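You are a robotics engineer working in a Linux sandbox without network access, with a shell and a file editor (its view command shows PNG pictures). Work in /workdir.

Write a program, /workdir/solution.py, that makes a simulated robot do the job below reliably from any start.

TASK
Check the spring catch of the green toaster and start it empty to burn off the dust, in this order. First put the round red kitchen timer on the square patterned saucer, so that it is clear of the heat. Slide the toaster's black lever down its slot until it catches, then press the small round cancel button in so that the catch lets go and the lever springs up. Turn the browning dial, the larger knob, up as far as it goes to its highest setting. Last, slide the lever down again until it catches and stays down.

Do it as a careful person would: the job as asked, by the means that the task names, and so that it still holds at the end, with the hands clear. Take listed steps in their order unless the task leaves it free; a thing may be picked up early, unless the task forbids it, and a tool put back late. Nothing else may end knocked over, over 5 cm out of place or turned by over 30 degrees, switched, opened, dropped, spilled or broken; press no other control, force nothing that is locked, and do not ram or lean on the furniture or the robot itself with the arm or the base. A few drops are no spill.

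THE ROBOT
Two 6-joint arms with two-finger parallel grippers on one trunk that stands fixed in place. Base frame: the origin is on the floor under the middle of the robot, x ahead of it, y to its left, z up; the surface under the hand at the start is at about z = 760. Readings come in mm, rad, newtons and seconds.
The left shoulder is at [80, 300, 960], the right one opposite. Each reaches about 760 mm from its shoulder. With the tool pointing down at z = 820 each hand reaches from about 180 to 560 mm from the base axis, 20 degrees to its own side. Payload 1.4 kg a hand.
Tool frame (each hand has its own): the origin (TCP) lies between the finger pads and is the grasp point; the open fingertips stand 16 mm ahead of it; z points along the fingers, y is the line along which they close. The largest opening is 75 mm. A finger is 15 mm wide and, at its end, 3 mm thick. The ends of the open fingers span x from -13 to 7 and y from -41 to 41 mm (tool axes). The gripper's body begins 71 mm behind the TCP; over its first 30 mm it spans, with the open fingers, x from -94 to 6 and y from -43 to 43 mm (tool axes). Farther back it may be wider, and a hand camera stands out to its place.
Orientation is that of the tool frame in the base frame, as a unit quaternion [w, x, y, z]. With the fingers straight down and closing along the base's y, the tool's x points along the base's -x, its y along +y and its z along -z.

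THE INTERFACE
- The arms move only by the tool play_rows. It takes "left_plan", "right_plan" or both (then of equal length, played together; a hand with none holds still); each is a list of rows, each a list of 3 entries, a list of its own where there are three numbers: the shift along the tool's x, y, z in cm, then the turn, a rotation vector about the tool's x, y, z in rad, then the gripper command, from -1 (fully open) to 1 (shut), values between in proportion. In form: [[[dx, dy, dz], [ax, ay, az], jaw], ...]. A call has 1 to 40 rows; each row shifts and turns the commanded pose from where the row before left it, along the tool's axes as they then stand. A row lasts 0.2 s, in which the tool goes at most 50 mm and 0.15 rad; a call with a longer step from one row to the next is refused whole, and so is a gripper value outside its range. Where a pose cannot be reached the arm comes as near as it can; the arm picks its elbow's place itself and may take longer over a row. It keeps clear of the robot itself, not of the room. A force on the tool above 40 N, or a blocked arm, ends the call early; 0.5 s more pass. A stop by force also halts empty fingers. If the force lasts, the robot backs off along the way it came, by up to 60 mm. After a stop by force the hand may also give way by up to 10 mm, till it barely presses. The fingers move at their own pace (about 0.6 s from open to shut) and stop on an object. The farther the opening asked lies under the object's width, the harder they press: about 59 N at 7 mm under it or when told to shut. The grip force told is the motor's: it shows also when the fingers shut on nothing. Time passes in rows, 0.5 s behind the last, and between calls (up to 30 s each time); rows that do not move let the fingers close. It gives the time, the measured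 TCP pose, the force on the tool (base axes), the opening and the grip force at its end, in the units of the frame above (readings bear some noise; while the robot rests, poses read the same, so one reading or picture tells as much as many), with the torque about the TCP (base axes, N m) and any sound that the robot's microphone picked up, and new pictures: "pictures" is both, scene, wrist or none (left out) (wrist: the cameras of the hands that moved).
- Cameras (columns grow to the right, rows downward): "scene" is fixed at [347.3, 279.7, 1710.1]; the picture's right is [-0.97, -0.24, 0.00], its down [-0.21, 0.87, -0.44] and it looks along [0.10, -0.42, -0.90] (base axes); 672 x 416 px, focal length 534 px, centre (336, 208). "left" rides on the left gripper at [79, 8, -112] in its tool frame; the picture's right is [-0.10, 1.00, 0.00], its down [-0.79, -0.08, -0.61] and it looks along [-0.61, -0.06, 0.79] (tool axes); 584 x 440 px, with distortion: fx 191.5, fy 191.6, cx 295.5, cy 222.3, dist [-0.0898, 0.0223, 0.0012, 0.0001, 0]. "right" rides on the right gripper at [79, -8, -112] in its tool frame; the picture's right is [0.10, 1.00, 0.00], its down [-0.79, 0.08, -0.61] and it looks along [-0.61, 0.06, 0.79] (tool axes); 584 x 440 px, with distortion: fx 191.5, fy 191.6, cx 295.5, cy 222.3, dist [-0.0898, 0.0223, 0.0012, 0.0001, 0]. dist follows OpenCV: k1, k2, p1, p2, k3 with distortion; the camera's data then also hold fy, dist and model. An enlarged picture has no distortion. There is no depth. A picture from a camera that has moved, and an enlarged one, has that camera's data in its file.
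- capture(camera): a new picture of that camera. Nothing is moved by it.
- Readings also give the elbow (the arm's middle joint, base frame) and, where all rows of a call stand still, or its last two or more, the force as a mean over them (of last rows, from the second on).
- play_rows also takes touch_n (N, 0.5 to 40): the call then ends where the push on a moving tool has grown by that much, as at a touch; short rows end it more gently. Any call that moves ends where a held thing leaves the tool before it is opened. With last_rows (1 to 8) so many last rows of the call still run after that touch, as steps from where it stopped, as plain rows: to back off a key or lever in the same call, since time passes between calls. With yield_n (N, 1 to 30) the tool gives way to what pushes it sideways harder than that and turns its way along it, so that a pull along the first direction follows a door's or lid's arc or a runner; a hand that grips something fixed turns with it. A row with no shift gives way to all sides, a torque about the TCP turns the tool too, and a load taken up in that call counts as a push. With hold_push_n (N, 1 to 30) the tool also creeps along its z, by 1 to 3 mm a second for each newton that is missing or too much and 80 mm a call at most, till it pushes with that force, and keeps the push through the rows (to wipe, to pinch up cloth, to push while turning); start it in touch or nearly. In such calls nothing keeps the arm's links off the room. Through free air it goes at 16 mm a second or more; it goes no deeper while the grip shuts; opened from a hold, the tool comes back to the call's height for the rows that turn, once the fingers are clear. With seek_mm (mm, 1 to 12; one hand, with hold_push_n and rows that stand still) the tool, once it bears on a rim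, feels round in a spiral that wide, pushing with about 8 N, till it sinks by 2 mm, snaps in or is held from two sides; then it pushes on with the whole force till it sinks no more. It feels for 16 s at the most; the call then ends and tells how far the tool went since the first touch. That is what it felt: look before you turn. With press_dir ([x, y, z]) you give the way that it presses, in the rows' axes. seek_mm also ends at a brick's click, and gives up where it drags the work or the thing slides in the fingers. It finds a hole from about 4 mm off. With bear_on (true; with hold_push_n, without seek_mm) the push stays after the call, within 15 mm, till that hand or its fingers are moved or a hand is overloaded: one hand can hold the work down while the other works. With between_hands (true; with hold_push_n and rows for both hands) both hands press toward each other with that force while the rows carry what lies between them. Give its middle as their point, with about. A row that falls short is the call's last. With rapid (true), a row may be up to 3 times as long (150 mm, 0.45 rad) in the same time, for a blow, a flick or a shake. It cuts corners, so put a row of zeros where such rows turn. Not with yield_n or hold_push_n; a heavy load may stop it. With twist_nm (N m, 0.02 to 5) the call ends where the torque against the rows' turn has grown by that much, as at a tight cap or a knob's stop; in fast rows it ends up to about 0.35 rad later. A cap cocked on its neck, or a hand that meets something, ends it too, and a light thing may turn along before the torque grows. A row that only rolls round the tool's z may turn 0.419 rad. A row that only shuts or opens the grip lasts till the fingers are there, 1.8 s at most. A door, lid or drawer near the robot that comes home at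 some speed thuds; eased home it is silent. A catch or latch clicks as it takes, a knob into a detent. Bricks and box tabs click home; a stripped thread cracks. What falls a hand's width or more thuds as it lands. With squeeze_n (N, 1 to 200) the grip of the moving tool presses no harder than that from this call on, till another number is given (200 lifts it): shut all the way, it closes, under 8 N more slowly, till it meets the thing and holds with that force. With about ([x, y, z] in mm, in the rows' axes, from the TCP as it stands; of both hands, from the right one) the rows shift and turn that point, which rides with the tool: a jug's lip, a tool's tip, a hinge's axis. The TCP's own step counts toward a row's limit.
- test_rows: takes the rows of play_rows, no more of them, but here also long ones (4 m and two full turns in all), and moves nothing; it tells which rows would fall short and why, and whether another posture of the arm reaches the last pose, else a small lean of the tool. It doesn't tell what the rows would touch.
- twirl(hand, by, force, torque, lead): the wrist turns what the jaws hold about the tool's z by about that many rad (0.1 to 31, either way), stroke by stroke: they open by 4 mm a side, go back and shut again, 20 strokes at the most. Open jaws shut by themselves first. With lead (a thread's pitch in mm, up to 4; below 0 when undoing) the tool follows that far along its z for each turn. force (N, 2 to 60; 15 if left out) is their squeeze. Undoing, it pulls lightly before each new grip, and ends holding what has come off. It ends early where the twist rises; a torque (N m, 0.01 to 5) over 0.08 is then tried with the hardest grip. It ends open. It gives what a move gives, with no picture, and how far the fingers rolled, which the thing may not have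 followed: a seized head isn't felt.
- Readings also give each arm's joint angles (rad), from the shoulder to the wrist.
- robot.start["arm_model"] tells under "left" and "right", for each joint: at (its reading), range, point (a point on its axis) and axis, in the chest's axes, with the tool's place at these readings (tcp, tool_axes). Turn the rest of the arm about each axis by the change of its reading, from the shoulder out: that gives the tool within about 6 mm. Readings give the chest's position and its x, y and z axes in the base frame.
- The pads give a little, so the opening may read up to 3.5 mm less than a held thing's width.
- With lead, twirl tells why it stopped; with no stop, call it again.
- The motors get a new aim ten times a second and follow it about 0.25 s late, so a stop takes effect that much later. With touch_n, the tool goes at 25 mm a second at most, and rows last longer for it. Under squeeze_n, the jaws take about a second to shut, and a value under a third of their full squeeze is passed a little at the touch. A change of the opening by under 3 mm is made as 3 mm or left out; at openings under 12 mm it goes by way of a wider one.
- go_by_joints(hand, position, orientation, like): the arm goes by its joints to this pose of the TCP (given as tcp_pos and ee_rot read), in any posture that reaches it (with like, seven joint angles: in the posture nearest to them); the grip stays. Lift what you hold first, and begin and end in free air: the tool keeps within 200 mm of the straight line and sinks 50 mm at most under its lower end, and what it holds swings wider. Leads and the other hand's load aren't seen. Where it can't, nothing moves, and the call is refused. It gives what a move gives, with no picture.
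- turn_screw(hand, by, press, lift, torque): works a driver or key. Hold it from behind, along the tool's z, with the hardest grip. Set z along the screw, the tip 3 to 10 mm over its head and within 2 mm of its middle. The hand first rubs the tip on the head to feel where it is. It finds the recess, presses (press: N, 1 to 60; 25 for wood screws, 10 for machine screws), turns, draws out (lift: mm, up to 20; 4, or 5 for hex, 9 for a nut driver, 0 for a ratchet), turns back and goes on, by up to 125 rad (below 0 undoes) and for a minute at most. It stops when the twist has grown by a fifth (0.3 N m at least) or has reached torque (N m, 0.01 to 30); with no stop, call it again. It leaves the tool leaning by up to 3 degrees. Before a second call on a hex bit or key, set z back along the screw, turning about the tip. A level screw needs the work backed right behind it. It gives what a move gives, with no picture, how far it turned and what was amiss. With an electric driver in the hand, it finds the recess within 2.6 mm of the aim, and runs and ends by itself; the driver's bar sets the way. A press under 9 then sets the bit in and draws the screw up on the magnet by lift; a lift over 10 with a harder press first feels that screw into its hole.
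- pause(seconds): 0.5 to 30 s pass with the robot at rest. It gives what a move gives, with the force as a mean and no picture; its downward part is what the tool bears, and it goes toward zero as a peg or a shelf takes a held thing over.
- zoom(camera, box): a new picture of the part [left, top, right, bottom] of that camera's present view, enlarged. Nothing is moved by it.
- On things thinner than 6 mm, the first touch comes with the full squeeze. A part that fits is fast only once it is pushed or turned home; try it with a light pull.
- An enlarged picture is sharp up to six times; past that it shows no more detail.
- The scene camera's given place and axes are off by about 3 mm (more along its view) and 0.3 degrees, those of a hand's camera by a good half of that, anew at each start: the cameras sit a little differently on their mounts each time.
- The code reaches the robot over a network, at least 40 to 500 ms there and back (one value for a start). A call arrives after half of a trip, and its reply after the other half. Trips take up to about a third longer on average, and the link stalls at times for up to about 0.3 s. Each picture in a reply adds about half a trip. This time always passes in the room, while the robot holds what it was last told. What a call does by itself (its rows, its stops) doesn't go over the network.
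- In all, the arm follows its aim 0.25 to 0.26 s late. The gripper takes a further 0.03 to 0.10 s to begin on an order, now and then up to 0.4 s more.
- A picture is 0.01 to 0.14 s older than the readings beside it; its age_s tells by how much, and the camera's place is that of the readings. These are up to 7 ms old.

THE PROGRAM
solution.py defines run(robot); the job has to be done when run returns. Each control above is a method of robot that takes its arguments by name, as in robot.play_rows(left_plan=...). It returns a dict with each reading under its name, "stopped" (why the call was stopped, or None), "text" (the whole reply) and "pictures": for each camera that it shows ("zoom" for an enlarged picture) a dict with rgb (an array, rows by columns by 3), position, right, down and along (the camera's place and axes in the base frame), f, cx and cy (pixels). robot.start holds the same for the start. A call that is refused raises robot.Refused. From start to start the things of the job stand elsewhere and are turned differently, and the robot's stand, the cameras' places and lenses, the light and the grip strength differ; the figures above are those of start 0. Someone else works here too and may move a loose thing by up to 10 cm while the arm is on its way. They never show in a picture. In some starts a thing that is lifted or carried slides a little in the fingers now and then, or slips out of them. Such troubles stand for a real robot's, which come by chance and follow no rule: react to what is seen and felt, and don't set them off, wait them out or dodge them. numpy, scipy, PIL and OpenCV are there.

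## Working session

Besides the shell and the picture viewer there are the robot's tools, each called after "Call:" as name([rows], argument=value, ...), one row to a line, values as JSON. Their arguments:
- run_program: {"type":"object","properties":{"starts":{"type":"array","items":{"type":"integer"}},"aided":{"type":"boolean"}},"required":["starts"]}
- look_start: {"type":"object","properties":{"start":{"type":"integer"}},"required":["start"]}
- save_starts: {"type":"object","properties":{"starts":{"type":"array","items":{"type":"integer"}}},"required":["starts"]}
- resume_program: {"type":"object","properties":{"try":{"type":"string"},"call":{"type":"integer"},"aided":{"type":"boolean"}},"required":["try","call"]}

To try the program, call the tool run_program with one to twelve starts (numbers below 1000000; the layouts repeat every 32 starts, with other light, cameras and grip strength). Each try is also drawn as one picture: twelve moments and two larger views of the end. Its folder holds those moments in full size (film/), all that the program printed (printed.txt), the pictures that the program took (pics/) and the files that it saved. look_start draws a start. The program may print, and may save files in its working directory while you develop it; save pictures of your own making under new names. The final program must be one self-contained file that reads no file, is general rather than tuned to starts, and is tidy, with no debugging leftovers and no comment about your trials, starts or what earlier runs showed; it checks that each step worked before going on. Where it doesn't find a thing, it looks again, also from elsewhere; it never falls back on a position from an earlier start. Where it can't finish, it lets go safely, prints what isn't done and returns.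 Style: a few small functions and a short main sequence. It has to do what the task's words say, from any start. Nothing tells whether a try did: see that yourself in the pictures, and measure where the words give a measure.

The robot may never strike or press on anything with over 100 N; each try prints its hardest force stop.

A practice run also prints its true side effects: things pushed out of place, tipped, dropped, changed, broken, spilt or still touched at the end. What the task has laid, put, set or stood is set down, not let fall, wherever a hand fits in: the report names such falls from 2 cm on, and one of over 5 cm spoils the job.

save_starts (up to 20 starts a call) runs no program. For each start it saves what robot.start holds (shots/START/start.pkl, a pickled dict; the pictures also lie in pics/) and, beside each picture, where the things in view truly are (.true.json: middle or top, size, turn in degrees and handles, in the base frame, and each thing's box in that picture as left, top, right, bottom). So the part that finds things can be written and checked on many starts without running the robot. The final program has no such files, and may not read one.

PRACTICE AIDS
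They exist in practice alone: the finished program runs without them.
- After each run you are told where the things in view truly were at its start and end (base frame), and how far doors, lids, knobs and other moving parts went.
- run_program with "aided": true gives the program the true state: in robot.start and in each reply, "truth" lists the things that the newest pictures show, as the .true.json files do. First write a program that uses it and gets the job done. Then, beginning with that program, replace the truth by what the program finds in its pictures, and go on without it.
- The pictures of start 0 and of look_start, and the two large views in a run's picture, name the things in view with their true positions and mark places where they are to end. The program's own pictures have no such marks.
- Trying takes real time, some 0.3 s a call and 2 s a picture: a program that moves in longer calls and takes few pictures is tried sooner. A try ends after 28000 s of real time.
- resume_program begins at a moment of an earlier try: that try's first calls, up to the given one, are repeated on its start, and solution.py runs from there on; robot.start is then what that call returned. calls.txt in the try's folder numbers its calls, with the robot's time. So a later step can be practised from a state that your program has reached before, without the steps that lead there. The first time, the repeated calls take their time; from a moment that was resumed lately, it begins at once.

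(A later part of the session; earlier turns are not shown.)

Call:
run_program(starts=[128,129,130,131,132,133,134,135,136,137,138,139], aided=true)

```text
start 128: the program ran to its end; ended at 169 s after 161 calls; force stops 0; side effects: none; picture: runs/025_start128/film.png
truly, at the start (base frame, mm): kitchen timer middle [593.0, -130.0, 967.0], turned 91.0 degrees; square patterned saucer middle [533.0, 71.0, 768.0], turned -129.0 degrees; toaster lever middle [661.0, -130.0, 886.0], slid to -0.0 (shut 0.0, open 76.0); toaster cancel button middle [555.0, -100.0, 798.0], slid to -0.0 (shut 0.0, open 2.0); toaster browning dial middle [552.0, -160.0, 798.0], turned to 100.0 degrees (shut 0.0, open 250.0); red napkin middle [470.0, 300.0, 760.0], its own corners [[580.0, 190.0, 760.0], [580.0, 410.0, 760.0], [360.0, 410.0, 760.0], [360.0, 190.0, 760.0]], 100% lying open; dial middle [592.0, -131.0, 997.0], turned to 0.0 degrees (shut 0.0, open 355.0); green napkin middle [471.0, -601.0, 762.0], its own corners [[524.0, -655.0, 760.0], [525.0, -654.0, 761.0], [524.0, -653.0, 761.0], [521.0, -655.0, 762.0]], 26% lying open; toaster middle [692.0, -130.0, 855.0], turned -90.0 degrees; pot of thyme middle [770.0, 290.0, 896.0], turned 77.0 degrees; water jug middle [708.0, -573.0, 840.0], turned -70.0 degrees
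truly, at the end (base frame, mm): kitchen timer middle [538.0, 72.0, 781.0], turned 106.0 degrees; square patterned saucer middle [533.0, 71.0, 768.0], turned -129.0 degrees; toaster lever middle [661.0, -130.0, 811.0], slid to 75.4 (shut 0.0, open 76.0); toaster cancel button middle [555.0, -99.0, 798.0], slid to -0.0 (shut 0.0, open 2.0); toaster browning dial middle [551.0, -159.0, 798.0], turned to 250.0 degrees (shut 0.0, open 250.0); red napkin middle [470.0, 300.0, 760.0], its own corners [[580.0, 190.0, 760.0], [580.0, 410.0, 760.0], [360.0, 410.0, 760.0], [360.0, 190.0, 760.0]], 100% lying open; dial middle [538.0, 72.0, 812.0], turned to 0.1 degrees (shut 0.0, open 355.0); green napkin middle [471.0, -601.0, 762.0], its own corners [[524.0, -655.0, 760.0], [525.0, -654.0, 761.0], [524.0, -653.0, 761.0], [521.0, -655.0, 762.0]], 26% lying open; toaster middle [692.0, -130.0, 855.0], turned -90.0 degrees; pot of thyme middle [770.0, 290.0, 896.0], turned 77.0 degrees; water jug middle [708.0, -573.0, 840.0], turned -70.0 degrees
truly, parts that move: toaster lever slides from 0 (shut) to 76 (open) mm: -0 at the start, -0 to 76 on the way, 75.4 at the end; toaster cancel button slides from 0 (shut) to 2 (open) mm: -0 at the start, -0 to 1 on the way, -0 at the end; toaster browning dial turns from 0 (shut) to 250 (open) degrees: 100 at the start, 100 to 250 on the way, 250 at the end; dial turns from 0 (shut) to 355 (open) degrees: 0 at the start, 0 to 0.1 on the way, 0.1 at the end

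start 129: the program ran to its end; ended at 226 s after 163 calls; force stops 0; side effects: none; picture: runs/025_start129/film.png
truly, at the start (base frame, mm): kitchen timer middle [643.0, -130.0, 967.0], turned 91.0 degrees; square patterned saucer middle [649.0, 94.0, 768.0], turned -33.0 degrees; toaster lever middle [711.0, -130.0, 886.0], slid to -0.0 (shut 0.0, open 76.0); toaster cancel button middle [605.0, -100.0, 798.0], slid to -0.0 (shut 0.0, open 2.0); toaster browning dial middle [602.0, -160.0, 798.0], turned to 100.0 degrees (shut 0.0, open 250.0); red napkin middle [520.0, 300.0, 760.0], its own corners [[630.0, 190.0, 760.0], [630.0, 410.0, 760.0], [410.0, 410.0, 760.0], [410.0, 190.0, 760.0]], 100% lying open; dial middle [642.0, -131.0, 997.0], turned to 0.0 degrees (shut 0.0, open 355.0); green napkin middle [521.0, -601.0, 762.0], its own corners [[574.0, -655.0, 760.0], [575.0, -654.0, 761.0], [574.0, -653.0, 761.0], [571.0, -655.0, 762.0]], 26% lying open; toaster middle [742.0, -130.0, 855.0], turned -90.0 degrees; pot of thyme middle [820.0, 290.0, 896.0], turned 77.0 degrees; water jug middle [758.0, -573.0, 840.0], turned -70.0 degrees
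truly, at the end (base frame, mm): kitchen timer middle [652.0, 101.0, 781.0], turned 107.0 degrees; square patterned saucer middle [649.0, 94.0, 768.0], turned -33.0 degrees; toaster lever middle [711.0, -129.0, 811.0], slid to 75.4 (shut 0.0, open 76.0); toaster cancel button middle [605.0, -99.0, 798.0], slid to -0.0 (shut 0.0, open 2.0); toaster browning dial middle [601.0, -159.0, 798.0], turned to 250.0 degrees (shut 0.0, open 250.0); red napkin middle [520.0, 300.0, 760.0], its own corners [[630.0, 190.0, 760.0], [630.0, 410.0, 760.0], [410.0, 410.0, 760.0], [410.0, 190.0, 760.0]], 100% lying open; dial middle [652.0, 101.0, 812.0], turned to 0.1 degrees (shut 0.0, open 355.0); green napkin middle [521.0, -601.0, 762.0], its own corners [[574.0, -655.0, 760.0], [575.0, -654.0, 761.0], [574.0, -653.0, 761.0], [571.0, -655.0, 762.0]], 26% lying open; toaster middle [742.0, -130.0, 855.0], turned -90.0 degrees; pot of thyme middle [820.0, 290.0, 896.0], turned 77.0 degrees
truly, parts that move: toaster lever slides from 0 (shut) to 76 (open) mm: -0 at the start, -0 to 76 on the way, 75.4 at the end; toaster cancel button slides from 0 (shut) to 2 (open) mm: -0 at the start, -0 to 0.5 on the way, -0 at the end; toaster browning dial turns from 0 (shut) to 250 (open) degrees: 100 at the start, 100 to 250 on the way, 250 at the end; dial turns from 0 (shut) to 355 (open) degrees: 0 at the start, 0 to 0.1 on the way, 0.1 at the end

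start 130: the program ran to its end; ended at 227 s after 174 calls; force stops 0; side effects: none; picture: runs/025_start130/film.png
truly, at the start (base frame, mm): kitchen timer middle [593.0, -130.0, 967.0], turned 91.0 degrees; square patterned saucer middle [666.0, 104.0, 768.0], turned -2.0 degrees; toaster lever middle [661.0, -130.0, 886.0], slid to -0.0 (shut 0.0, open 76.0); toaster cancel button middle [555.0, -100.0, 798.0], slid to -0.0 (shut 0.0, open 2.0); toaster browning dial middle [552.0, -160.0, 798.0], turned to 100.0 degrees (shut 0.0, open 250.0); red napkin middle [470.0, 300.0, 760.0], its own corners [[580.0, 190.0, 760.0], [580.0, 410.0, 760.0], [360.0, 410.0, 760.0], [360.0, 190.0, 760.0]], 100% lying open; dial middle [592.0, -131.0, 997.0], turned to 0.0 degrees (shut 0.0, open 355.0); green napkin middle [471.0, -601.0, 762.0], its own corners [[524.0, -655.0, 760.0], [525.0, -654.0, 761.0], [524.0, -653.0, 761.0], [521.0, -655.0, 762.0]], 26% lying open; toaster middle [692.0, -130.0, 855.0], turned -90.0 degrees; pot of thyme middle [770.0, 290.0, 896.0], turned 77.0 degrees; water jug middle [708.0, -573.0, 840.0], turned -70.0 degrees
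truly, at the end (base frame, mm): kitchen timer middle [668.0, 110.0, 781.0], turned 111.0 degrees; square patterned saucer middle [666.0, 104.0, 768.0], turned -2.0 degrees; toaster lever middle [661.0, -130.0, 811.0], slid to 75.4 (shut 0.0, open 76.0); toaster cancel button middle [555.0, -100.0, 798.0], slid to -0.0 (shut 0.0, open 2.0); toaster browning dial middle [551.0, -160.0, 798.0], turned to 250.0 degrees (shut 0.0, open 250.0); red napkin middle [470.0, 300.0, 760.0], its own corners [[580.0, 190.0, 760.0], [580.0, 410.0, 760.0], [360.0, 410.0, 760.0], [360.0, 190.0, 760.0]], 100% lying open; green napkin middle [471.0, -601.0, 762.0], its own corners [[524.0, -655.0, 760.0], [525.0, -654.0, 761.0], [524.0, -653.0, 761.0], [521.0, -655.0, 762.0]], 26% lying open; dial middle [668.0, 110.0, 812.0], turned to 0.1 degrees (shut 0.0, open 355.0); toaster middle [692.0, -130.0, 855.0], turned -90.0 degrees; pot of thyme middle [770.0, 290.0, 896.0], turned 77.0 degrees; water jug middle [708.0, -573.0, 840.0], turned -70.0 degrees
truly, parts that move: toaster lever slides from 0 (shut) to 76 (open) mm: -0 at the start, -0 to 75.8 on the way, 75.4 at the end; toaster cancel button slides from 0 (shut) to 2 (open) mm: -0 at the start, -0 to 0.6 on the way, -0 at the end; toaster browning dial turns from 0 (shut) to 250 (open) degrees: 100 at the start, 100 to 250 on the way, 250 at the end; dial turns from 0 (shut) to 355 (open) degrees: 0 at the start, 0 to 0.1 on the way, 0.1 at the end

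start 131: the program ran to its end; ended at 194 s after 175 calls; force stops 0; side effects: none; picture: runs/025_start131/film.png
truly, at the start (base frame, mm): kitchen timer middle [593.0, -80.0, 967.0], turned 91.0 degrees; square patterned saucer middle [620.0, 141.0, 768.0], turned -8.0 degrees; toaster lever middle [661.0, -80.0, 886.0], slid to -0.0 (shut 0.0, open 76.0); toaster cancel button middle [555.0, -50.0, 798.0], slid to -0.0 (shut 0.0, open 2.0); toaster browning dial middle [552.0, -110.0, 798.0], turned to 100.0 degrees (shut 0.0, open 250.0); red napkin middle [470.0, 350.0, 760.0], its own corners [[580.0, 240.0, 760.0], [580.0, 460.0, 760.0], [360.0, 460.0, 760.0], [360.0, 240.0, 760.0]], 100% lying open; green napkin middle [471.0, -551.0, 762.0], its own corners [[524.0, -605.0, 760.0], [525.0, -604.0, 761.0], [524.0, -603.0, 761.0], [521.0, -605.0, 762.0]], 26% lying open; dial middle [592.0, -81.0, 997.0], turned to 0.0 degrees (shut 0.0, open 355.0); toaster middle [692.0, -80.0, 855.0], turned -90.0 degrees; water jug middle [708.0, -523.0, 840.0], turned -70.0 degrees; pot of thyme middle [770.0, 340.0, 896.0], turned 77.0 degrees; table fork middle [481.0, -700.0, 761.0], turned 0.0 degrees
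truly, at the end (base frame, mm): kitchen timer middle [626.0, 134.0, 781.0], turned 111.0 degrees; square patterned saucer middle [620.0, 141.0, 768.0], turned -8.0 degrees; toaster lever middle [661.0, -79.0, 811.0], slid to 75.4 (shut 0.0, open 76.0); toaster cancel button middle [555.0, -49.0, 798.0], slid to -0.0 (shut 0.0, open 2.0); toaster browning dial middle [551.0, -109.0, 798.0], turned to 250.0 degrees (shut 0.0, open 250.0); red napkin middle [470.0, 350.0, 760.0], its own corners [[580.0, 240.0, 760.0], [580.0, 460.0, 760.0], [360.0, 460.0, 760.0], [360.0, 240.0, 760.0]], 100% lying open; dial middle [626.0, 134.0, 812.0], turned to 0.0 degrees (shut 0.0, open 355.0); green napkin middle [471.0, -551.0, 762.0], its own corners [[524.0, -605.0, 760.0], [525.0, -604.0, 761.0], [524.0, -603.0, 761.0], [521.0, -605.0, 762.0]], 26% lying open; pot of thyme middle [770.0, 340.0, 896.0], turned 77.0 degrees; toaster middle [692.0, -80.0, 855.0], turned -90.0 degrees; water jug middle [708.0, -523.0, 840.0], turned -70.0 degrees; table fork middle [481.0, -700.0, 761.0], turned 0.0 degrees
truly, parts that move: toaster lever slides from 0 (shut) to 76 (open) mm: -0 at the start, -0 to 76 on the way, 75.4 at the end; toaster cancel button slides from 0 (shut) to 2 (open) mm: -0 at the start, -0 to 1.3 on the way, -0 at the end; toaster browning dial turns from 0 (shut) to 250 (open) degrees: 100 at the start, 100 to 250 on the way, 250 at the end; dial turns from 0 (shut) to 355 (open) degrees: 0 at the start, 0 to 0 on the way, 0 at the end

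start 132: the program ran to its end; ended at 227 s after 215 calls; force stops 0; side effects: none; picture: runs/025_start132/film.png
truly, at the start (base frame, mm): kitchen timer middle [593.0, -130.0, 967.0], turned 91.0 degrees; square patterned saucer middle [503.0, 48.0, 768.0], turned 174.0 degrees; toaster lever middle [661.0, -130.0, 886.0], slid to -0.0 (shut 0.0, open 76.0); toaster cancel button middle [555.0, -100.0, 798.0], slid to -0.0 (shut 0.0, open 2.0); toaster browning dial middle [552.0, -160.0, 798.0], turned to 100.0 degrees (shut 0.0, open 250.0); red napkin middle [470.0, 300.0, 760.0], its own corners [[580.0, 190.0, 760.0], [580.0, 410.0, 760.0], [360.0, 410.0, 760.0], [360.0, 190.0, 760.0]], 100% lying open; dial middle [592.0, -131.0, 997.0], turned to 0.0 degrees (shut 0.0, open 355.0); green napkin middle [471.0, -601.0, 762.0], its own corners [[524.0, -655.0, 760.0], [525.0, -654.0, 761.0], [524.0, -653.0, 761.0], [521.0, -655.0, 762.0]], 26% lying open; toaster middle [692.0, -130.0, 855.0], turned -90.0 degrees; pot of thyme middle [770.0, 290.0, 896.0], turned 77.0 degrees; water jug middle [708.0, -573.0, 840.0], turned -70.0 degrees
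truly, at the end (base frame, mm): kitchen timer middle [502.0, 43.0, 781.0], turned 102.0 degrees; square patterned saucer middle [503.0, 48.0, 768.0], turned 174.0 degrees; toaster lever middle [661.0, -129.0, 811.0], slid to 75.4 (shut 0.0, open 76.0); toaster cancel button middle [555.0, -99.0, 798.0], slid to -0.0 (shut 0.0, open 2.0); toaster browning dial middle [551.0, -159.0, 798.0], turned to 250.0 degrees (shut 0.0, open 250.0); red napkin middle [470.0, 300.0, 760.0], its own corners [[580.0, 190.0, 760.0], [580.0, 410.0, 760.0], [360.0, 410.0, 760.0], [360.0, 190.0, 760.0]], 100% lying open; dial middle [502.0, 43.0, 812.0], turned to 0.1 degrees (shut 0.0, open 355.0); green napkin middle [471.0, -601.0, 762.0], its own corners [[524.0, -655.0, 760.0], [525.0, -654.0, 761.0], [524.0, -653.0, 761.0], [521.0, -655.0, 762.0]], 26% lying open; toaster middle [692.0, -130.0, 855.0], turned -90.0 degrees; pot of thyme middle [770.0, 290.0, 896.0], turned 77.0 degrees; water jug middle [708.0, -573.0, 840.0], turned -70.0 degrees
truly, parts that move: toaster lever slides from 0 (shut) to 76 (open) mm: -0 at the start, -0 to 76 on the way, 75.4 at the end; toaster cancel button slides from 0 (shut) to 2 (open) mm: -0 at the start, -0 to 1.3 on the way, -0 at the end; toaster browning dial turns from 0 (shut) to 250 (open) degrees: 100 at the start, 100 to 250 on the way, 250 at the end; dial turns from 0 (shut) to 355 (open) degrees: 0 at the start, 0 to 0.1 on the way, 0.1 at the end

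start 133: the program ran to its end; ended at 202 s after 192 calls; force stops 1, the hardest at 40 N; side effects: none; picture: runs/025_start133/film.png
truly, at the start (base frame, mm): kitchen timer middle [593.0, -130.0, 967.0], turned 91.0 degrees; square patterned saucer middle [494.0, 62.0, 768.0], turned 19.0 degrees; toaster lever middle [661.0, -130.0, 886.0], slid to -0.0 (shut 0.0, open 76.0); toaster cancel button middle [555.0, -100.0, 798.0], slid to -0.0 (shut 0.0, open 2.0); toaster browning dial middle [552.0, -160.0, 798.0], turned to 100.0 degrees (shut 0.0, open 250.0); red napkin middle [470.0, 300.0, 760.0], its own corners [[580.0, 190.0, 760.0], [580.0, 410.0, 760.0], [360.0, 410.0, 760.0], [360.0, 190.0, 760.0]], 100% lying open; dial middle [592.0, -131.0, 997.0], turned to 0.0 degrees (shut 0.0, open 355.0); green napkin middle [471.0, -601.0, 762.0], its own corners [[524.0, -655.0, 760.0], [525.0, -654.0, 761.0], [524.0, -653.0, 761.0], [521.0, -655.0, 762.0]], 26% lying open; toaster middle [692.0, -130.0, 855.0], turned -90.0 degrees; pot of thyme middle [770.0, 290.0, 896.0], turned 77.0 degrees; water jug middle [708.0, -573.0, 840.0], turned -70.0 degrees
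truly, at the end (base frame, mm): kitchen timer middle [494.0, 65.0, 781.0], turned 100.0 degrees; square patterned saucer middle [494.0, 62.0, 768.0], turned 19.0 degrees; toaster lever middle [661.0, -130.0, 811.0], slid to 75.4 (shut 0.0, open 76.0); toaster cancel button middle [555.0, -100.0, 798.0], slid to -0.0 (shut 0.0, open 2.0); toaster browning dial middle [551.0, -160.0, 798.0], turned to 250.0 degrees (shut 0.0, open 250.0); red napkin middle [470.0, 300.0, 760.0], its own corners [[580.0, 190.0, 760.0], [580.0, 410.0, 760.0], [360.0, 410.0, 760.0], [360.0, 190.0, 760.0]], 100% lying open; dial middle [494.0, 65.0, 812.0], turned to 0.0 degrees (shut 0.0, open 355.0); green napkin middle [471.0, -601.0, 762.0], its own corners [[524.0, -655.0, 760.0], [525.0, -654.0, 761.0], [524.0, -653.0, 761.0], [521.0, -655.0, 762.0]], 26% lying open; toaster middle [692.0, -130.0, 855.0], turned -90.0 degrees; pot of thyme middle [770.0, 290.0, 896.0], turned 77.0 degrees; water jug middle [708.0, -573.0, 840.0], turned -70.0 degrees
truly, parts that move: toaster lever slides from 0 (shut) to 76 (open) mm: -0 at the start, -0 to 76 on the way, 75.4 at the end; toaster cancel button slides from 0 (shut) to 2 (open) mm: -0 at the start, -0 to 1.1 on the way, -0 at the end; toaster browning dial turns from 0 (shut) to 250 (open) degrees: 100 at the start, 100 to 250 on the way, 250 at the end; dial turns from 0 (shut) to 355 (open) degrees: 0 at the start, 0 to 0 on the way, 0 at the end

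start 134: the program ran to its end; ended at 213 s after 169 calls; force stops 0; side effects: none; picture: runs/025_start134/film.png
truly, at the start (base frame, mm): kitchen timer middle [643.0, -130.0, 967.0], turned 91.0 degrees; square patterned saucer middle [596.0, 68.0, 768.0], turned -126.0 degrees; toaster lever middle [711.0, -130.0, 886.0], slid to -0.0 (shut 0.0, open 76.0); toaster cancel button middle [605.0, -100.0, 798.0], slid to -0.0 (shut 0.0, open 2.0); toaster browning dial middle [602.0, -160.0, 798.0], turned to 100.0 degrees (shut 0.0, open 250.0); red napkin middle [520.0, 300.0, 760.0], its own corners [[630.0, 190.0, 760.0], [630.0, 410.0, 760.0], [410.0, 410.0, 760.0], [410.0, 190.0, 760.0]], 100% lying open; dial middle [642.0, -131.0, 997.0], turned to 0.0 degrees (shut 0.0, open 355.0); green napkin middle [521.0, -601.0, 762.0], its own corners [[574.0, -655.0, 760.0], [575.0, -654.0, 761.0], [574.0, -653.0, 761.0], [571.0, -655.0, 762.0]], 26% lying open; toaster middle [742.0, -130.0, 855.0], turned -90.0 degrees; pot of thyme middle [820.0, 290.0, 896.0], turned 77.0 degrees; water jug middle [758.0, -573.0, 840.0], turned -70.0 degrees
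truly, at the end (base frame, mm): kitchen timer middle [602.0, 70.0, 781.0], turned 108.0 degrees; square patterned saucer middle [596.0, 68.0, 768.0], turned -126.0 degrees; toaster lever middle [711.0, -130.0, 811.0], slid to 75.4 (shut 0.0, open 76.0); toaster cancel button middle [605.0, -100.0, 798.0], slid to -0.0 (shut 0.0, open 2.0); toaster browning dial middle [601.0, -160.0, 798.0], turned to 250.0 degrees (shut 0.0, open 250.0); red napkin middle [520.0, 300.0, 760.0], its own corners [[630.0, 190.0, 760.0], [630.0, 410.0, 760.0], [410.0, 410.0, 760.0], [410.0, 190.0, 760.0]], 100% lying open; dial middle [602.0, 70.0, 812.0], turned to 0.0 degrees (shut 0.0, open 355.0); green napkin middle [521.0, -601.0, 762.0], its own corners [[574.0, -655.0, 760.0], [575.0, -654.0, 761.0], [574.0, -653.0, 761.0], [571.0, -655.0, 762.0]], 26% lying open; toaster middle [742.0, -130.0, 855.0], turned -90.0 degrees; pot of thyme middle [820.0, 290.0, 896.0], turned 77.0 degrees
truly, parts that move: toaster lever slides from 0 (shut) to 76 (open) mm: -0 at the start, -0 to 76 on the way, 75.4 at the end; toaster cancel button slides from 0 (shut) to 2 (open) mm: -0 at the start, -0 to 0.7 on the way, -0 at the end; toaster browning dial turns from 0 (shut) to 250 (open) degrees: 100 at the start, 100 to 250 on the way, 250 at the end; dial turns from 0 (shut) to 355 (open) degrees: 0 at the start, 0 to 0 on the way, 0 at the end

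start 135: the program ran to its end; ended at 201 s after 161 calls; force stops 0; side effects: none; picture: runs/025_start135/film.png
truly, at the start (base frame, mm): kitchen timer middle [643.0, -130.0, 967.0], turned 91.0 degrees; square patterned saucer middle [702.0, 54.0, 768.0], turned 98.0 degrees; toaster lever middle [711.0, -130.0, 886.0], slid to -0.0 (shut 0.0, open 76.0); toaster cancel button middle [605.0, -100.0, 798.0], slid to -0.0 (shut 0.0, open 2.0); toaster browning dial middle [602.0, -160.0, 798.0], turned to 100.0 degrees (shut 0.0, open 250.0); red napkin middle [520.0, 300.0, 760.0], its own corners [[630.0, 190.0, 760.0], [630.0, 410.0, 760.0], [410.0, 410.0, 760.0], [410.0, 190.0, 760.0]], 100% lying open; dial middle [642.0, -131.0, 997.0], turned to 0.0 degrees (shut 0.0, open 355.0); green napkin middle [521.0, -601.0, 762.0], its own corners [[574.0, -655.0, 760.0], [575.0, -654.0, 761.0], [574.0, -653.0, 761.0], [571.0, -655.0, 762.0]], 26% lying open; toaster middle [742.0, -130.0, 855.0], turned -90.0 degrees; pot of thyme middle [820.0, 290.0, 896.0], turned 77.0 degrees; water jug middle [758.0, -573.0, 840.0], turned -70.0 degrees
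truly, at the end (base frame, mm): kitchen timer middle [695.0, 48.0, 781.0], turned 107.0 degrees; square patterned saucer middle [702.0, 54.0, 768.0], turned 98.0 degrees; toaster lever middle [711.0, -130.0, 811.0], slid to 75.4 (shut 0.0, open 76.0); toaster cancel button middle [605.0, -99.0, 798.0], slid to -0.0 (shut 0.0, open 2.0); toaster browning dial middle [601.0, -159.0, 798.0], turned to 250.0 degrees (shut 0.0, open 250.0); red napkin middle [520.0, 300.0, 760.0], its own corners [[630.0, 190.0, 760.0], [630.0, 410.0, 760.0], [410.0, 410.0, 760.0], [410.0, 190.0, 760.0]], 100% lying open; green napkin middle [521.0, -601.0, 762.0], its own corners [[574.0, -655.0, 760.0], [575.0, -654.0, 761.0], [574.0, -653.0, 761.0], [571.0, -655.0, 762.0]], 26% lying open; toaster middle [742.0, -130.0, 855.0], turned -90.0 degrees; dial middle [695.0, 48.0, 812.0], turned to 0.0 degrees (shut 0.0, open 355.0); pot of thyme middle [820.0, 290.0, 896.0], turned 77.0 degrees; water jug middle [758.0, -573.0, 840.0], turned -70.0 degrees
truly, parts that move: toaster lever slides from 0 (shut) to 76 (open) mm: -0 at the start, -0 to 76 on the way, 75.4 at the end; toaster cancel button slides from 0 (shut) to 2 (open) mm: -0 at the start, -0 to 0.7 on the way, -0 at the end; toaster browning dial turns from 0 (shut) to 250 (open) degrees: 100 at the start, 99.9 to 250 on the way, 250 at the end; dial turns from 0 (shut) to 355 (open) degrees: 0 at the start, 0 to 0 on the way, 0 at the end

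start 136: the program ran to its end; ended at 254 s after 186 calls; force stops 0; side effects: none; picture: runs/025_start136/film.png
truly, at the start (base frame, mm): kitchen timer middle [643.0, -130.0, 967.0], turned 91.0 degrees; square patterned saucer middle [602.0, 110.0, 768.0], turned -165.0 degrees; toaster lever middle [711.0, -130.0, 886.0], slid to -0.0 (shut 0.0, open 76.0); toaster cancel button middle [605.0, -100.0, 798.0], slid to -0.0 (shut 0.0, open 2.0); toaster browning dial middle [602.0, -160.0, 798.0], turned to 100.0 degrees (shut 0.0, open 250.0); red napkin middle [520.0, 300.0, 760.0], its own corners [[630.0, 190.0, 760.0], [630.0, 410.0, 760.0], [410.0, 410.0, 760.0], [410.0, 190.0, 760.0]], 100% lying open; dial middle [642.0, -131.0, 997.0], turned to 0.0 degrees (shut 0.0, open 355.0); green napkin middle [521.0, -601.0, 762.0], its own corners [[574.0, -655.0, 760.0], [575.0, -654.0, 761.0], [574.0, -653.0, 761.0], [571.0, -655.0, 762.0]], 26% lying open; toaster middle [742.0, -130.0, 855.0], turned -90.0 degrees; pot of thyme middle [820.0, 290.0, 896.0], turned 77.0 degrees; water jug middle [758.0, -573.0, 840.0], turned -70.0 degrees
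truly, at the end (base frame, mm): kitchen timer middle [601.0, 107.0, 781.0], turned 113.0 degrees; square patterned saucer middle [602.0, 110.0, 768.0], turned -165.0 degrees; toaster lever middle [711.0, -130.0, 811.0], slid to 75.4 (shut 0.0, open 76.0); toaster cancel button middle [605.0, -100.0, 798.0], slid to -0.0 (shut 0.0, open 2.0); toaster browning dial middle [601.0, -160.0, 798.0], turned to 250.0 degrees (shut 0.0, open 250.0); red napkin middle [520.0, 300.0, 760.0], its own corners [[630.0, 190.0, 760.0], [630.0, 410.0, 760.0], [410.0, 410.0, 760.0], [410.0, 190.0, 760.0]], 100% lying open; dial middle [601.0, 107.0, 812.0], turned to 0.1 degrees (shut 0.0, open 355.0); green napkin middle [521.0, -601.0, 762.0], its own corners [[574.0, -655.0, 760.0], [575.0, -654.0, 761.0], [574.0, -653.0, 761.0], [571.0, -655.0, 762.0]], 26% lying open; toaster middle [742.0, -130.0, 855.0], turned -90.0 degrees; pot of thyme middle [820.0, 290.0, 896.0], turned 77.0 degrees
truly, parts that move: toaster lever slides from 0 (shut) to 76 (open) mm: -0 at the start, -0 to 75.9 on the way, 75.4 at the end; toaster cancel button slides from 0 (shut) to 2 (open) mm: -0 at the start, -0 to 2 on the way, -0 at the end; toaster browning dial turns from 0 (shut) to 250 (open) degrees: 100 at the start, 100 to 250 on the way, 250 at the end; dial turns from 0 (shut) to 355 (open) degrees: 0 at the start, 0 to 0.1 on the way, 0.1 at the end

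start 137: the program ran to its end; ended at 265 s after 205 calls; force stops 0; side effects: none; picture: runs/025_start137/film.png
truly, at the start (base frame, mm): kitchen timer middle [593.0, -80.0, 967.0], turned 91.0 degrees; square patterned saucer middle [577.0, 96.0, 768.0], turned 99.0 degrees; toaster lever middle [661.0, -80.0, 886.0], slid to -0.0 (shut 0.0, open 76.0); toaster cancel button middle [555.0, -50.0, 798.0], slid to -0.0 (shut 0.0, open 2.0); toaster browning dial middle [552.0, -110.0, 798.0], turned to 100.0 degrees (shut 0.0, open 250.0); red napkin middle [470.0, 350.0, 760.0], its own corners [[580.0, 240.0, 760.0], [580.0, 460.0, 760.0], [360.0, 460.0, 760.0], [360.0, 240.0, 760.0]], 100% lying open; green napkin middle [471.0, -551.0, 762.0], its own corners [[524.0, -605.0, 760.0], [525.0, -604.0, 761.0], [524.0, -603.0, 761.0], [521.0, -605.0, 762.0]], 26% lying open; dial middle [592.0, -81.0, 997.0], turned to 0.0 degrees (shut 0.0, open 355.0); toaster middle [692.0, -80.0, 855.0], turned -90.0 degrees; water jug middle [708.0, -523.0, 840.0], turned -70.0 degrees; pot of thyme middle [770.0, 340.0, 896.0], turned 77.0 degrees; table fork middle [481.0, -700.0, 761.0], turned 0.0 degrees
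truly, at the end (base frame, mm): kitchen timer middle [576.0, 94.0, 781.0], turned 104.0 degrees; square patterned saucer middle [577.0, 96.0, 768.0], turned 99.0 degrees; toaster lever middle [662.0, -79.0, 811.0], slid to 75.4 (shut 0.0, open 76.0); toaster cancel button middle [556.0, -49.0, 798.0], slid to -0.0 (shut 0.0, open 2.0); toaster browning dial middle [552.0, -109.0, 798.0], turned to 250.0 degrees (shut 0.0, open 250.0); red napkin middle [470.0, 350.0, 760.0], its own corners [[580.0, 240.0, 760.0], [580.0, 460.0, 760.0], [360.0, 460.0, 760.0], [360.0, 240.0, 760.0]], 100% lying open; dial middle [576.0, 94.0, 812.0], turned to 0.0 degrees (shut 0.0, open 355.0); green napkin middle [471.0, -551.0, 762.0], its own corners [[524.0, -605.0, 760.0], [525.0, -604.0, 761.0], [524.0, -603.0, 761.0], [521.0, -605.0, 762.0]], 26% lying open; water jug middle [708.0, -523.0, 840.0], turned -70.0 degrees; pot of thyme middle [770.0, 340.0, 896.0], turned 77.0 degrees; toaster middle [693.0, -79.0, 855.0], turned -90.0 degrees; table fork middle [481.0, -700.0, 761.0], turned 0.0 degrees
truly, parts that move: toaster lever slides from 0 (shut) to 76 (open) mm: -0 at the start, -0 to 75.6 on the way, 75.4 at the end; toaster cancel button slides from 0 (shut) to 2 (open) mm: -0 at the start, -0 to 0.7 on the way, -0 at the end; toaster browning dial turns from 0 (shut) to 250 (open) degrees: 100 at the start, 99.8 to 250 on the way, 250 at the end; dial turns from 0 (shut) to 355 (open) degrees: 0 at the start, 0 to 0 on the way, 0 at the end

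start 138: the program ran to its end; ended at 231 s after 186 calls; force stops 0; side effects: none; picture: runs/025_start138/film.png
truly, at the start (base frame, mm): kitchen timer middle [593.0, -80.0, 967.0], turned 91.0 degrees; square patterned saucer middle [657.0, 152.0, 768.0], turned -171.0 degrees; toaster lever middle [661.0, -80.0, 886.0], slid to -0.0 (shut 0.0, open 76.0); toaster cancel button middle [555.0, -50.0, 798.0], slid to -0.0 (shut 0.0, open 2.0); toaster browning dial middle [552.0, -110.0, 798.0], turned to 100.0 degrees (shut 0.0, open 250.0); red napkin middle [470.0, 350.0, 760.0], its own corners [[580.0, 240.0, 760.0], [580.0, 460.0, 760.0], [360.0, 460.0, 760.0], [360.0, 240.0, 760.0]], 100% lying open; green napkin middle [471.0, -551.0, 762.0], its own corners [[524.0, -605.0, 760.0], [525.0, -604.0, 761.0], [524.0, -603.0, 761.0], [521.0, -605.0, 762.0]], 26% lying open; dial middle [592.0, -81.0, 997.0], turned to 0.0 degrees (shut 0.0, open 355.0); toaster middle [692.0, -80.0, 855.0], turned -90.0 degrees; water jug middle [708.0, -523.0, 840.0], turned -70.0 degrees; pot of thyme middle [770.0, 340.0, 896.0], turned 77.0 degrees; table fork middle [481.0, -700.0, 761.0], turned 0.0 degrees
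truly, at the end (base frame, mm): kitchen timer middle [664.0, 150.0, 781.0], turned 115.0 degrees; square patterned saucer middle [657.0, 152.0, 768.0], turned -171.0 degrees; toaster lever middle [661.0, -79.0, 811.0], slid to 75.4 (shut 0.0, open 76.0); toaster cancel button middle [555.0, -49.0, 798.0], slid to -0.0 (shut 0.0, open 2.0); toaster browning dial middle [551.0, -109.0, 798.0], turned to 250.0 degrees (shut 0.0, open 250.0); red napkin middle [470.0, 350.0, 760.0], its own corners [[580.0, 240.0, 760.0], [580.0, 460.0, 760.0], [360.0, 460.0, 760.0], [360.0, 240.0, 760.0]], 100% lying open; green napkin middle [471.0, -551.0, 762.0], its own corners [[524.0, -605.0, 760.0], [525.0, -604.0, 761.0], [524.0, -603.0, 761.0], [521.0, -605.0, 762.0]], 26% lying open; dial middle [664.0, 150.0, 812.0], turned to 0.0 degrees (shut 0.0, open 355.0); pot of thyme middle [770.0, 340.0, 896.0], turned 77.0 degrees; water jug middle [708.0, -523.0, 840.0], turned -70.0 degrees; toaster middle [692.0, -80.0, 855.0], turned -90.0 degrees; table fork middle [481.0, -700.0, 761.0], turned 0.0 degrees
truly, parts that move: toaster lever slides from 0 (shut) to 76 (open) mm: -0 at the start, -0 to 75.7 on the way, 75.4 at the end; toaster cancel button slides from 0 (shut) to 2 (open) mm: -0 at the start, -0 to 1 on the way, -0 at the end; toaster browning dial turns from 0 (shut) to 250 (open) degrees: 100 at the start, 100 to 250 on the way, 250 at the end; dial turns from 0 (shut) to 355 (open) degrees: 0 at the start, 0 to 0 on the way, 0 at the end

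start 139: the program ran to its end; ended at 254 s after 188 calls; force stops 0; side effects: none; picture: runs/025_start139/film.png
truly, at the start (base frame, mm): kitchen timer middle [593.0, -80.0, 967.0], turned 91.0 degrees; square patterned saucer middle [651.0, 148.0, 768.0], turned -10.0 degrees; toaster lever middle [661.0, -80.0, 886.0], slid to -0.0 (shut 0.0, open 76.0); toaster cancel button middle [555.0, -50.0, 798.0], slid to -0.0 (shut 0.0, open 2.0); toaster browning dial middle [552.0, -110.0, 798.0], turned to 100.0 degrees (shut 0.0, open 250.0); red napkin middle [470.0, 350.0, 760.0], its own corners [[580.0, 240.0, 760.0], [580.0, 460.0, 760.0], [360.0, 460.0, 760.0], [360.0, 240.0, 760.0]], 100% lying open; green napkin middle [471.0, -551.0, 762.0], its own corners [[524.0, -605.0, 760.0], [525.0, -604.0, 761.0], [524.0, -603.0, 761.0], [521.0, -605.0, 762.0]], 26% lying open; dial middle [592.0, -81.0, 997.0], turned to 0.0 degrees (shut 0.0, open 355.0); toaster middle [692.0, -80.0, 855.0], turned -90.0 degrees; pot of thyme middle [770.0, 340.0, 896.0], turned 77.0 degrees; water jug middle [708.0, -523.0, 840.0], turned -70.0 degrees; table fork middle [481.0, -700.0, 761.0], turned 0.0 degrees
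truly, at the end (base frame, mm): kitchen timer middle [660.0, 151.0, 781.0], turned 111.0 degrees; square patterned saucer middle [651.0, 148.0, 768.0], turned -10.0 degrees; toaster lever middle [661.0, -80.0, 811.0], slid to 75.4 (shut 0.0, open 76.0); toaster cancel button middle [555.0, -50.0, 798.0], slid to -0.0 (shut 0.0, open 2.0); toaster browning dial middle [551.0, -110.0, 798.0], turned to 250.0 degrees (shut 0.0, open 250.0); red napkin middle [470.0, 350.0, 760.0], its own corners [[580.0, 240.0, 760.0], [580.0, 460.0, 760.0], [360.0, 460.0, 760.0], [360.0, 240.0, 760.0]], 100% lying open; green napkin middle [471.0, -551.0, 762.0], its own corners [[524.0, -605.0, 760.0], [525.0, -604.0, 761.0], [524.0, -603.0, 761.0], [521.0, -605.0, 762.0]], 26% lying open; dial middle [660.0, 151.0, 812.0], turned to 0.1 degrees (shut 0.0, open 355.0); pot of thyme middle [770.0, 340.0, 896.0], turned 77.0 degrees; water jug middle [708.0, -523.0, 840.0], turned -70.0 degrees; toaster middle [692.0, -80.0, 855.0], turned -90.0 degrees; table fork middle [481.0, -700.0, 761.0], turned 0.0 degrees
truly, parts that move: toaster lever slides from 0 (shut) to 76 (open) mm: -0 at the start, -0 to 75.9 on the way, 75.4 at the end; toaster cancel button slides from 0 (shut) to 2 (open) mm: -0 at the start, -0 to 1 on the way, -0 at the end; toaster browning dial turns from 0 (shut) to 250 (open) degrees: 100 at the start, 100 to 250 on the way, 250 at the end; dial turns from 0 (shut) to 355 (open) degrees: 0 at the start, 0 to 0.1 on the way, 0.1 at the end
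```

```bash
cd /workdir; python3 dev/an.py 025 2>&1 | tail -60; ls; cat dev/build.sh
```

```text
025_start128 pick 28 [(29, 0)] pl 31.0 tilt 5 e 45 | Fl 12 lag 27 btn [[-3.1, -1.2, -3.4]] mark [98, 137, 177, 219, 253, 253] | min [97, 97, 98, 92, 100] 80 9 [0.86, 0.9, 0.9]   
025_start129 pick 16 [(28, 0)] pl 31.0 tilt 14 e 46 | Fl 10 lag 31 btn [[-4.0, -0.3, -4.8]] mark [97, 137, 179, 222, 252] | min [100, 88, 98, 92, 100] 85 2 [0.78, 0.9, 0.87]   
025_start130 pick 25 [(26, 1)] pl 31.0 tilt 6 e 45 | Fl 15 lag 53 btn [[-5.7, -0.2, -2.9]] mark [97, 136, 175, 214, 253, 253] | min [76, 100, 97, 89, 100] 87 5 [0.84, 0.93, 1.0]   
025_start131 pick 37 [(29, -2)] pl 37.0 tilt 6 e 45 | Fl 14 lag 52 btn [[-3.8, 1.1, -3.9]] mark [99, 138, 176, 218, 251, 250] | min [96, 100, 98, 82, 100] 87 5 [0.86, 0.91, 0.84]   
025_start132 pick 29 [(28, -1)] pl 31.0 tilt 7 e 43 | Fl 30 lag 110 btn [[-3.5, 0.1, -4.4]] mark [97, 137, 176, 217, 253, 253] | min [100, 100, 97, 87, 100] 84 6 [0.87, 0.93, 0.74]   
025_start133 pick 28 [(28, 0)] pl 31.0 tilt 5 e 45 | Fl 16 lag 65 btn [[-3.2, -0.6, -3.4]] mark [97, 138, 178, 218, 250, 250] | min [94, 100, 96, 89, 100] 79 5 [0.89, 0.91, 0.85]   
025_start134 pick 16 [(28, 0)] pl 31.0 tilt 15 e 43 | Fl 12 lag 45 btn [[-5.2, -0.8, -4.1]] mark [98, 136, 172, 213, 252, 253] | min [97, 77, 98, 91, 100] 85 0 [0.86, 0.88, 0.98]   
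025_start135 pick 17 [(29, -2)] pl 31.0 tilt 16 e 44 | Fl 10 lag 27 btn [[-2.4, -0.9, -3.2]] mark [97, 138, 181, 225, 253] | min [100, 85, 96, 89, 100] 85 5 [0.84, 0.92, 0.83]   
025_start136 pick 12 [(28, -1)] pl 31.0 tilt 18 e 44 | Fl 15 lag 66 btn [[-2.1, 2.2, 4.5]] mark [97, 137, 176, 218, 254, 255] | min [97, 83, 97, 89, 100] 84 0 [0.86, 0.92, 0.99]   
025_start137 pick 38 [(28, 0)] pl 38.0 tilt 6 e 45 | Fl 18 lag 82 btn [[-3.3, 0.2, -3.8]] mark [97, 136, 176, 214, 250, 251] | min [100, 100, 96, 84, 100] 81 0 [0.79, 0.9, 0.87]  oor 
025_start138 pick 40 [(27, -2)] pl 40.0 tilt 9 e 41 | Fl 18 lag 67 btn [[-3.5, -0.3, -3.0]] mark [98, 137, 176, 213, 250, 251] | min [96, 100, 97, 91, 100] 89 2 [0.9, 0.9, 0.86]   
025_start139 pick 39 [(28, 1)] pl 39.0 tilt 9 e 42 | Fl 13 lag 46 btn [[-3.3, 0.2, -3.4]] mark [97, 136, 176, 216, 252, 252] | min [97, 100, 98, 87, 100] 87 8 [0.85, 0.89, 0.93]   
dev
pics
runs
shots
solution.py
start0
#!/bin/bash
cd /workdir
if [ "$1" = final ]; then cat dev/p1_vision.py dev/p2_motion.py | grep -v 'LOG(' > solution.py
else cat dev/p1_vision.py dev/p2_motion.py dev/proxy.py $2 > solution.py; fi
python3 -m py_compile solution.py && rm -rf __pycache__; wc -l solution.py
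```

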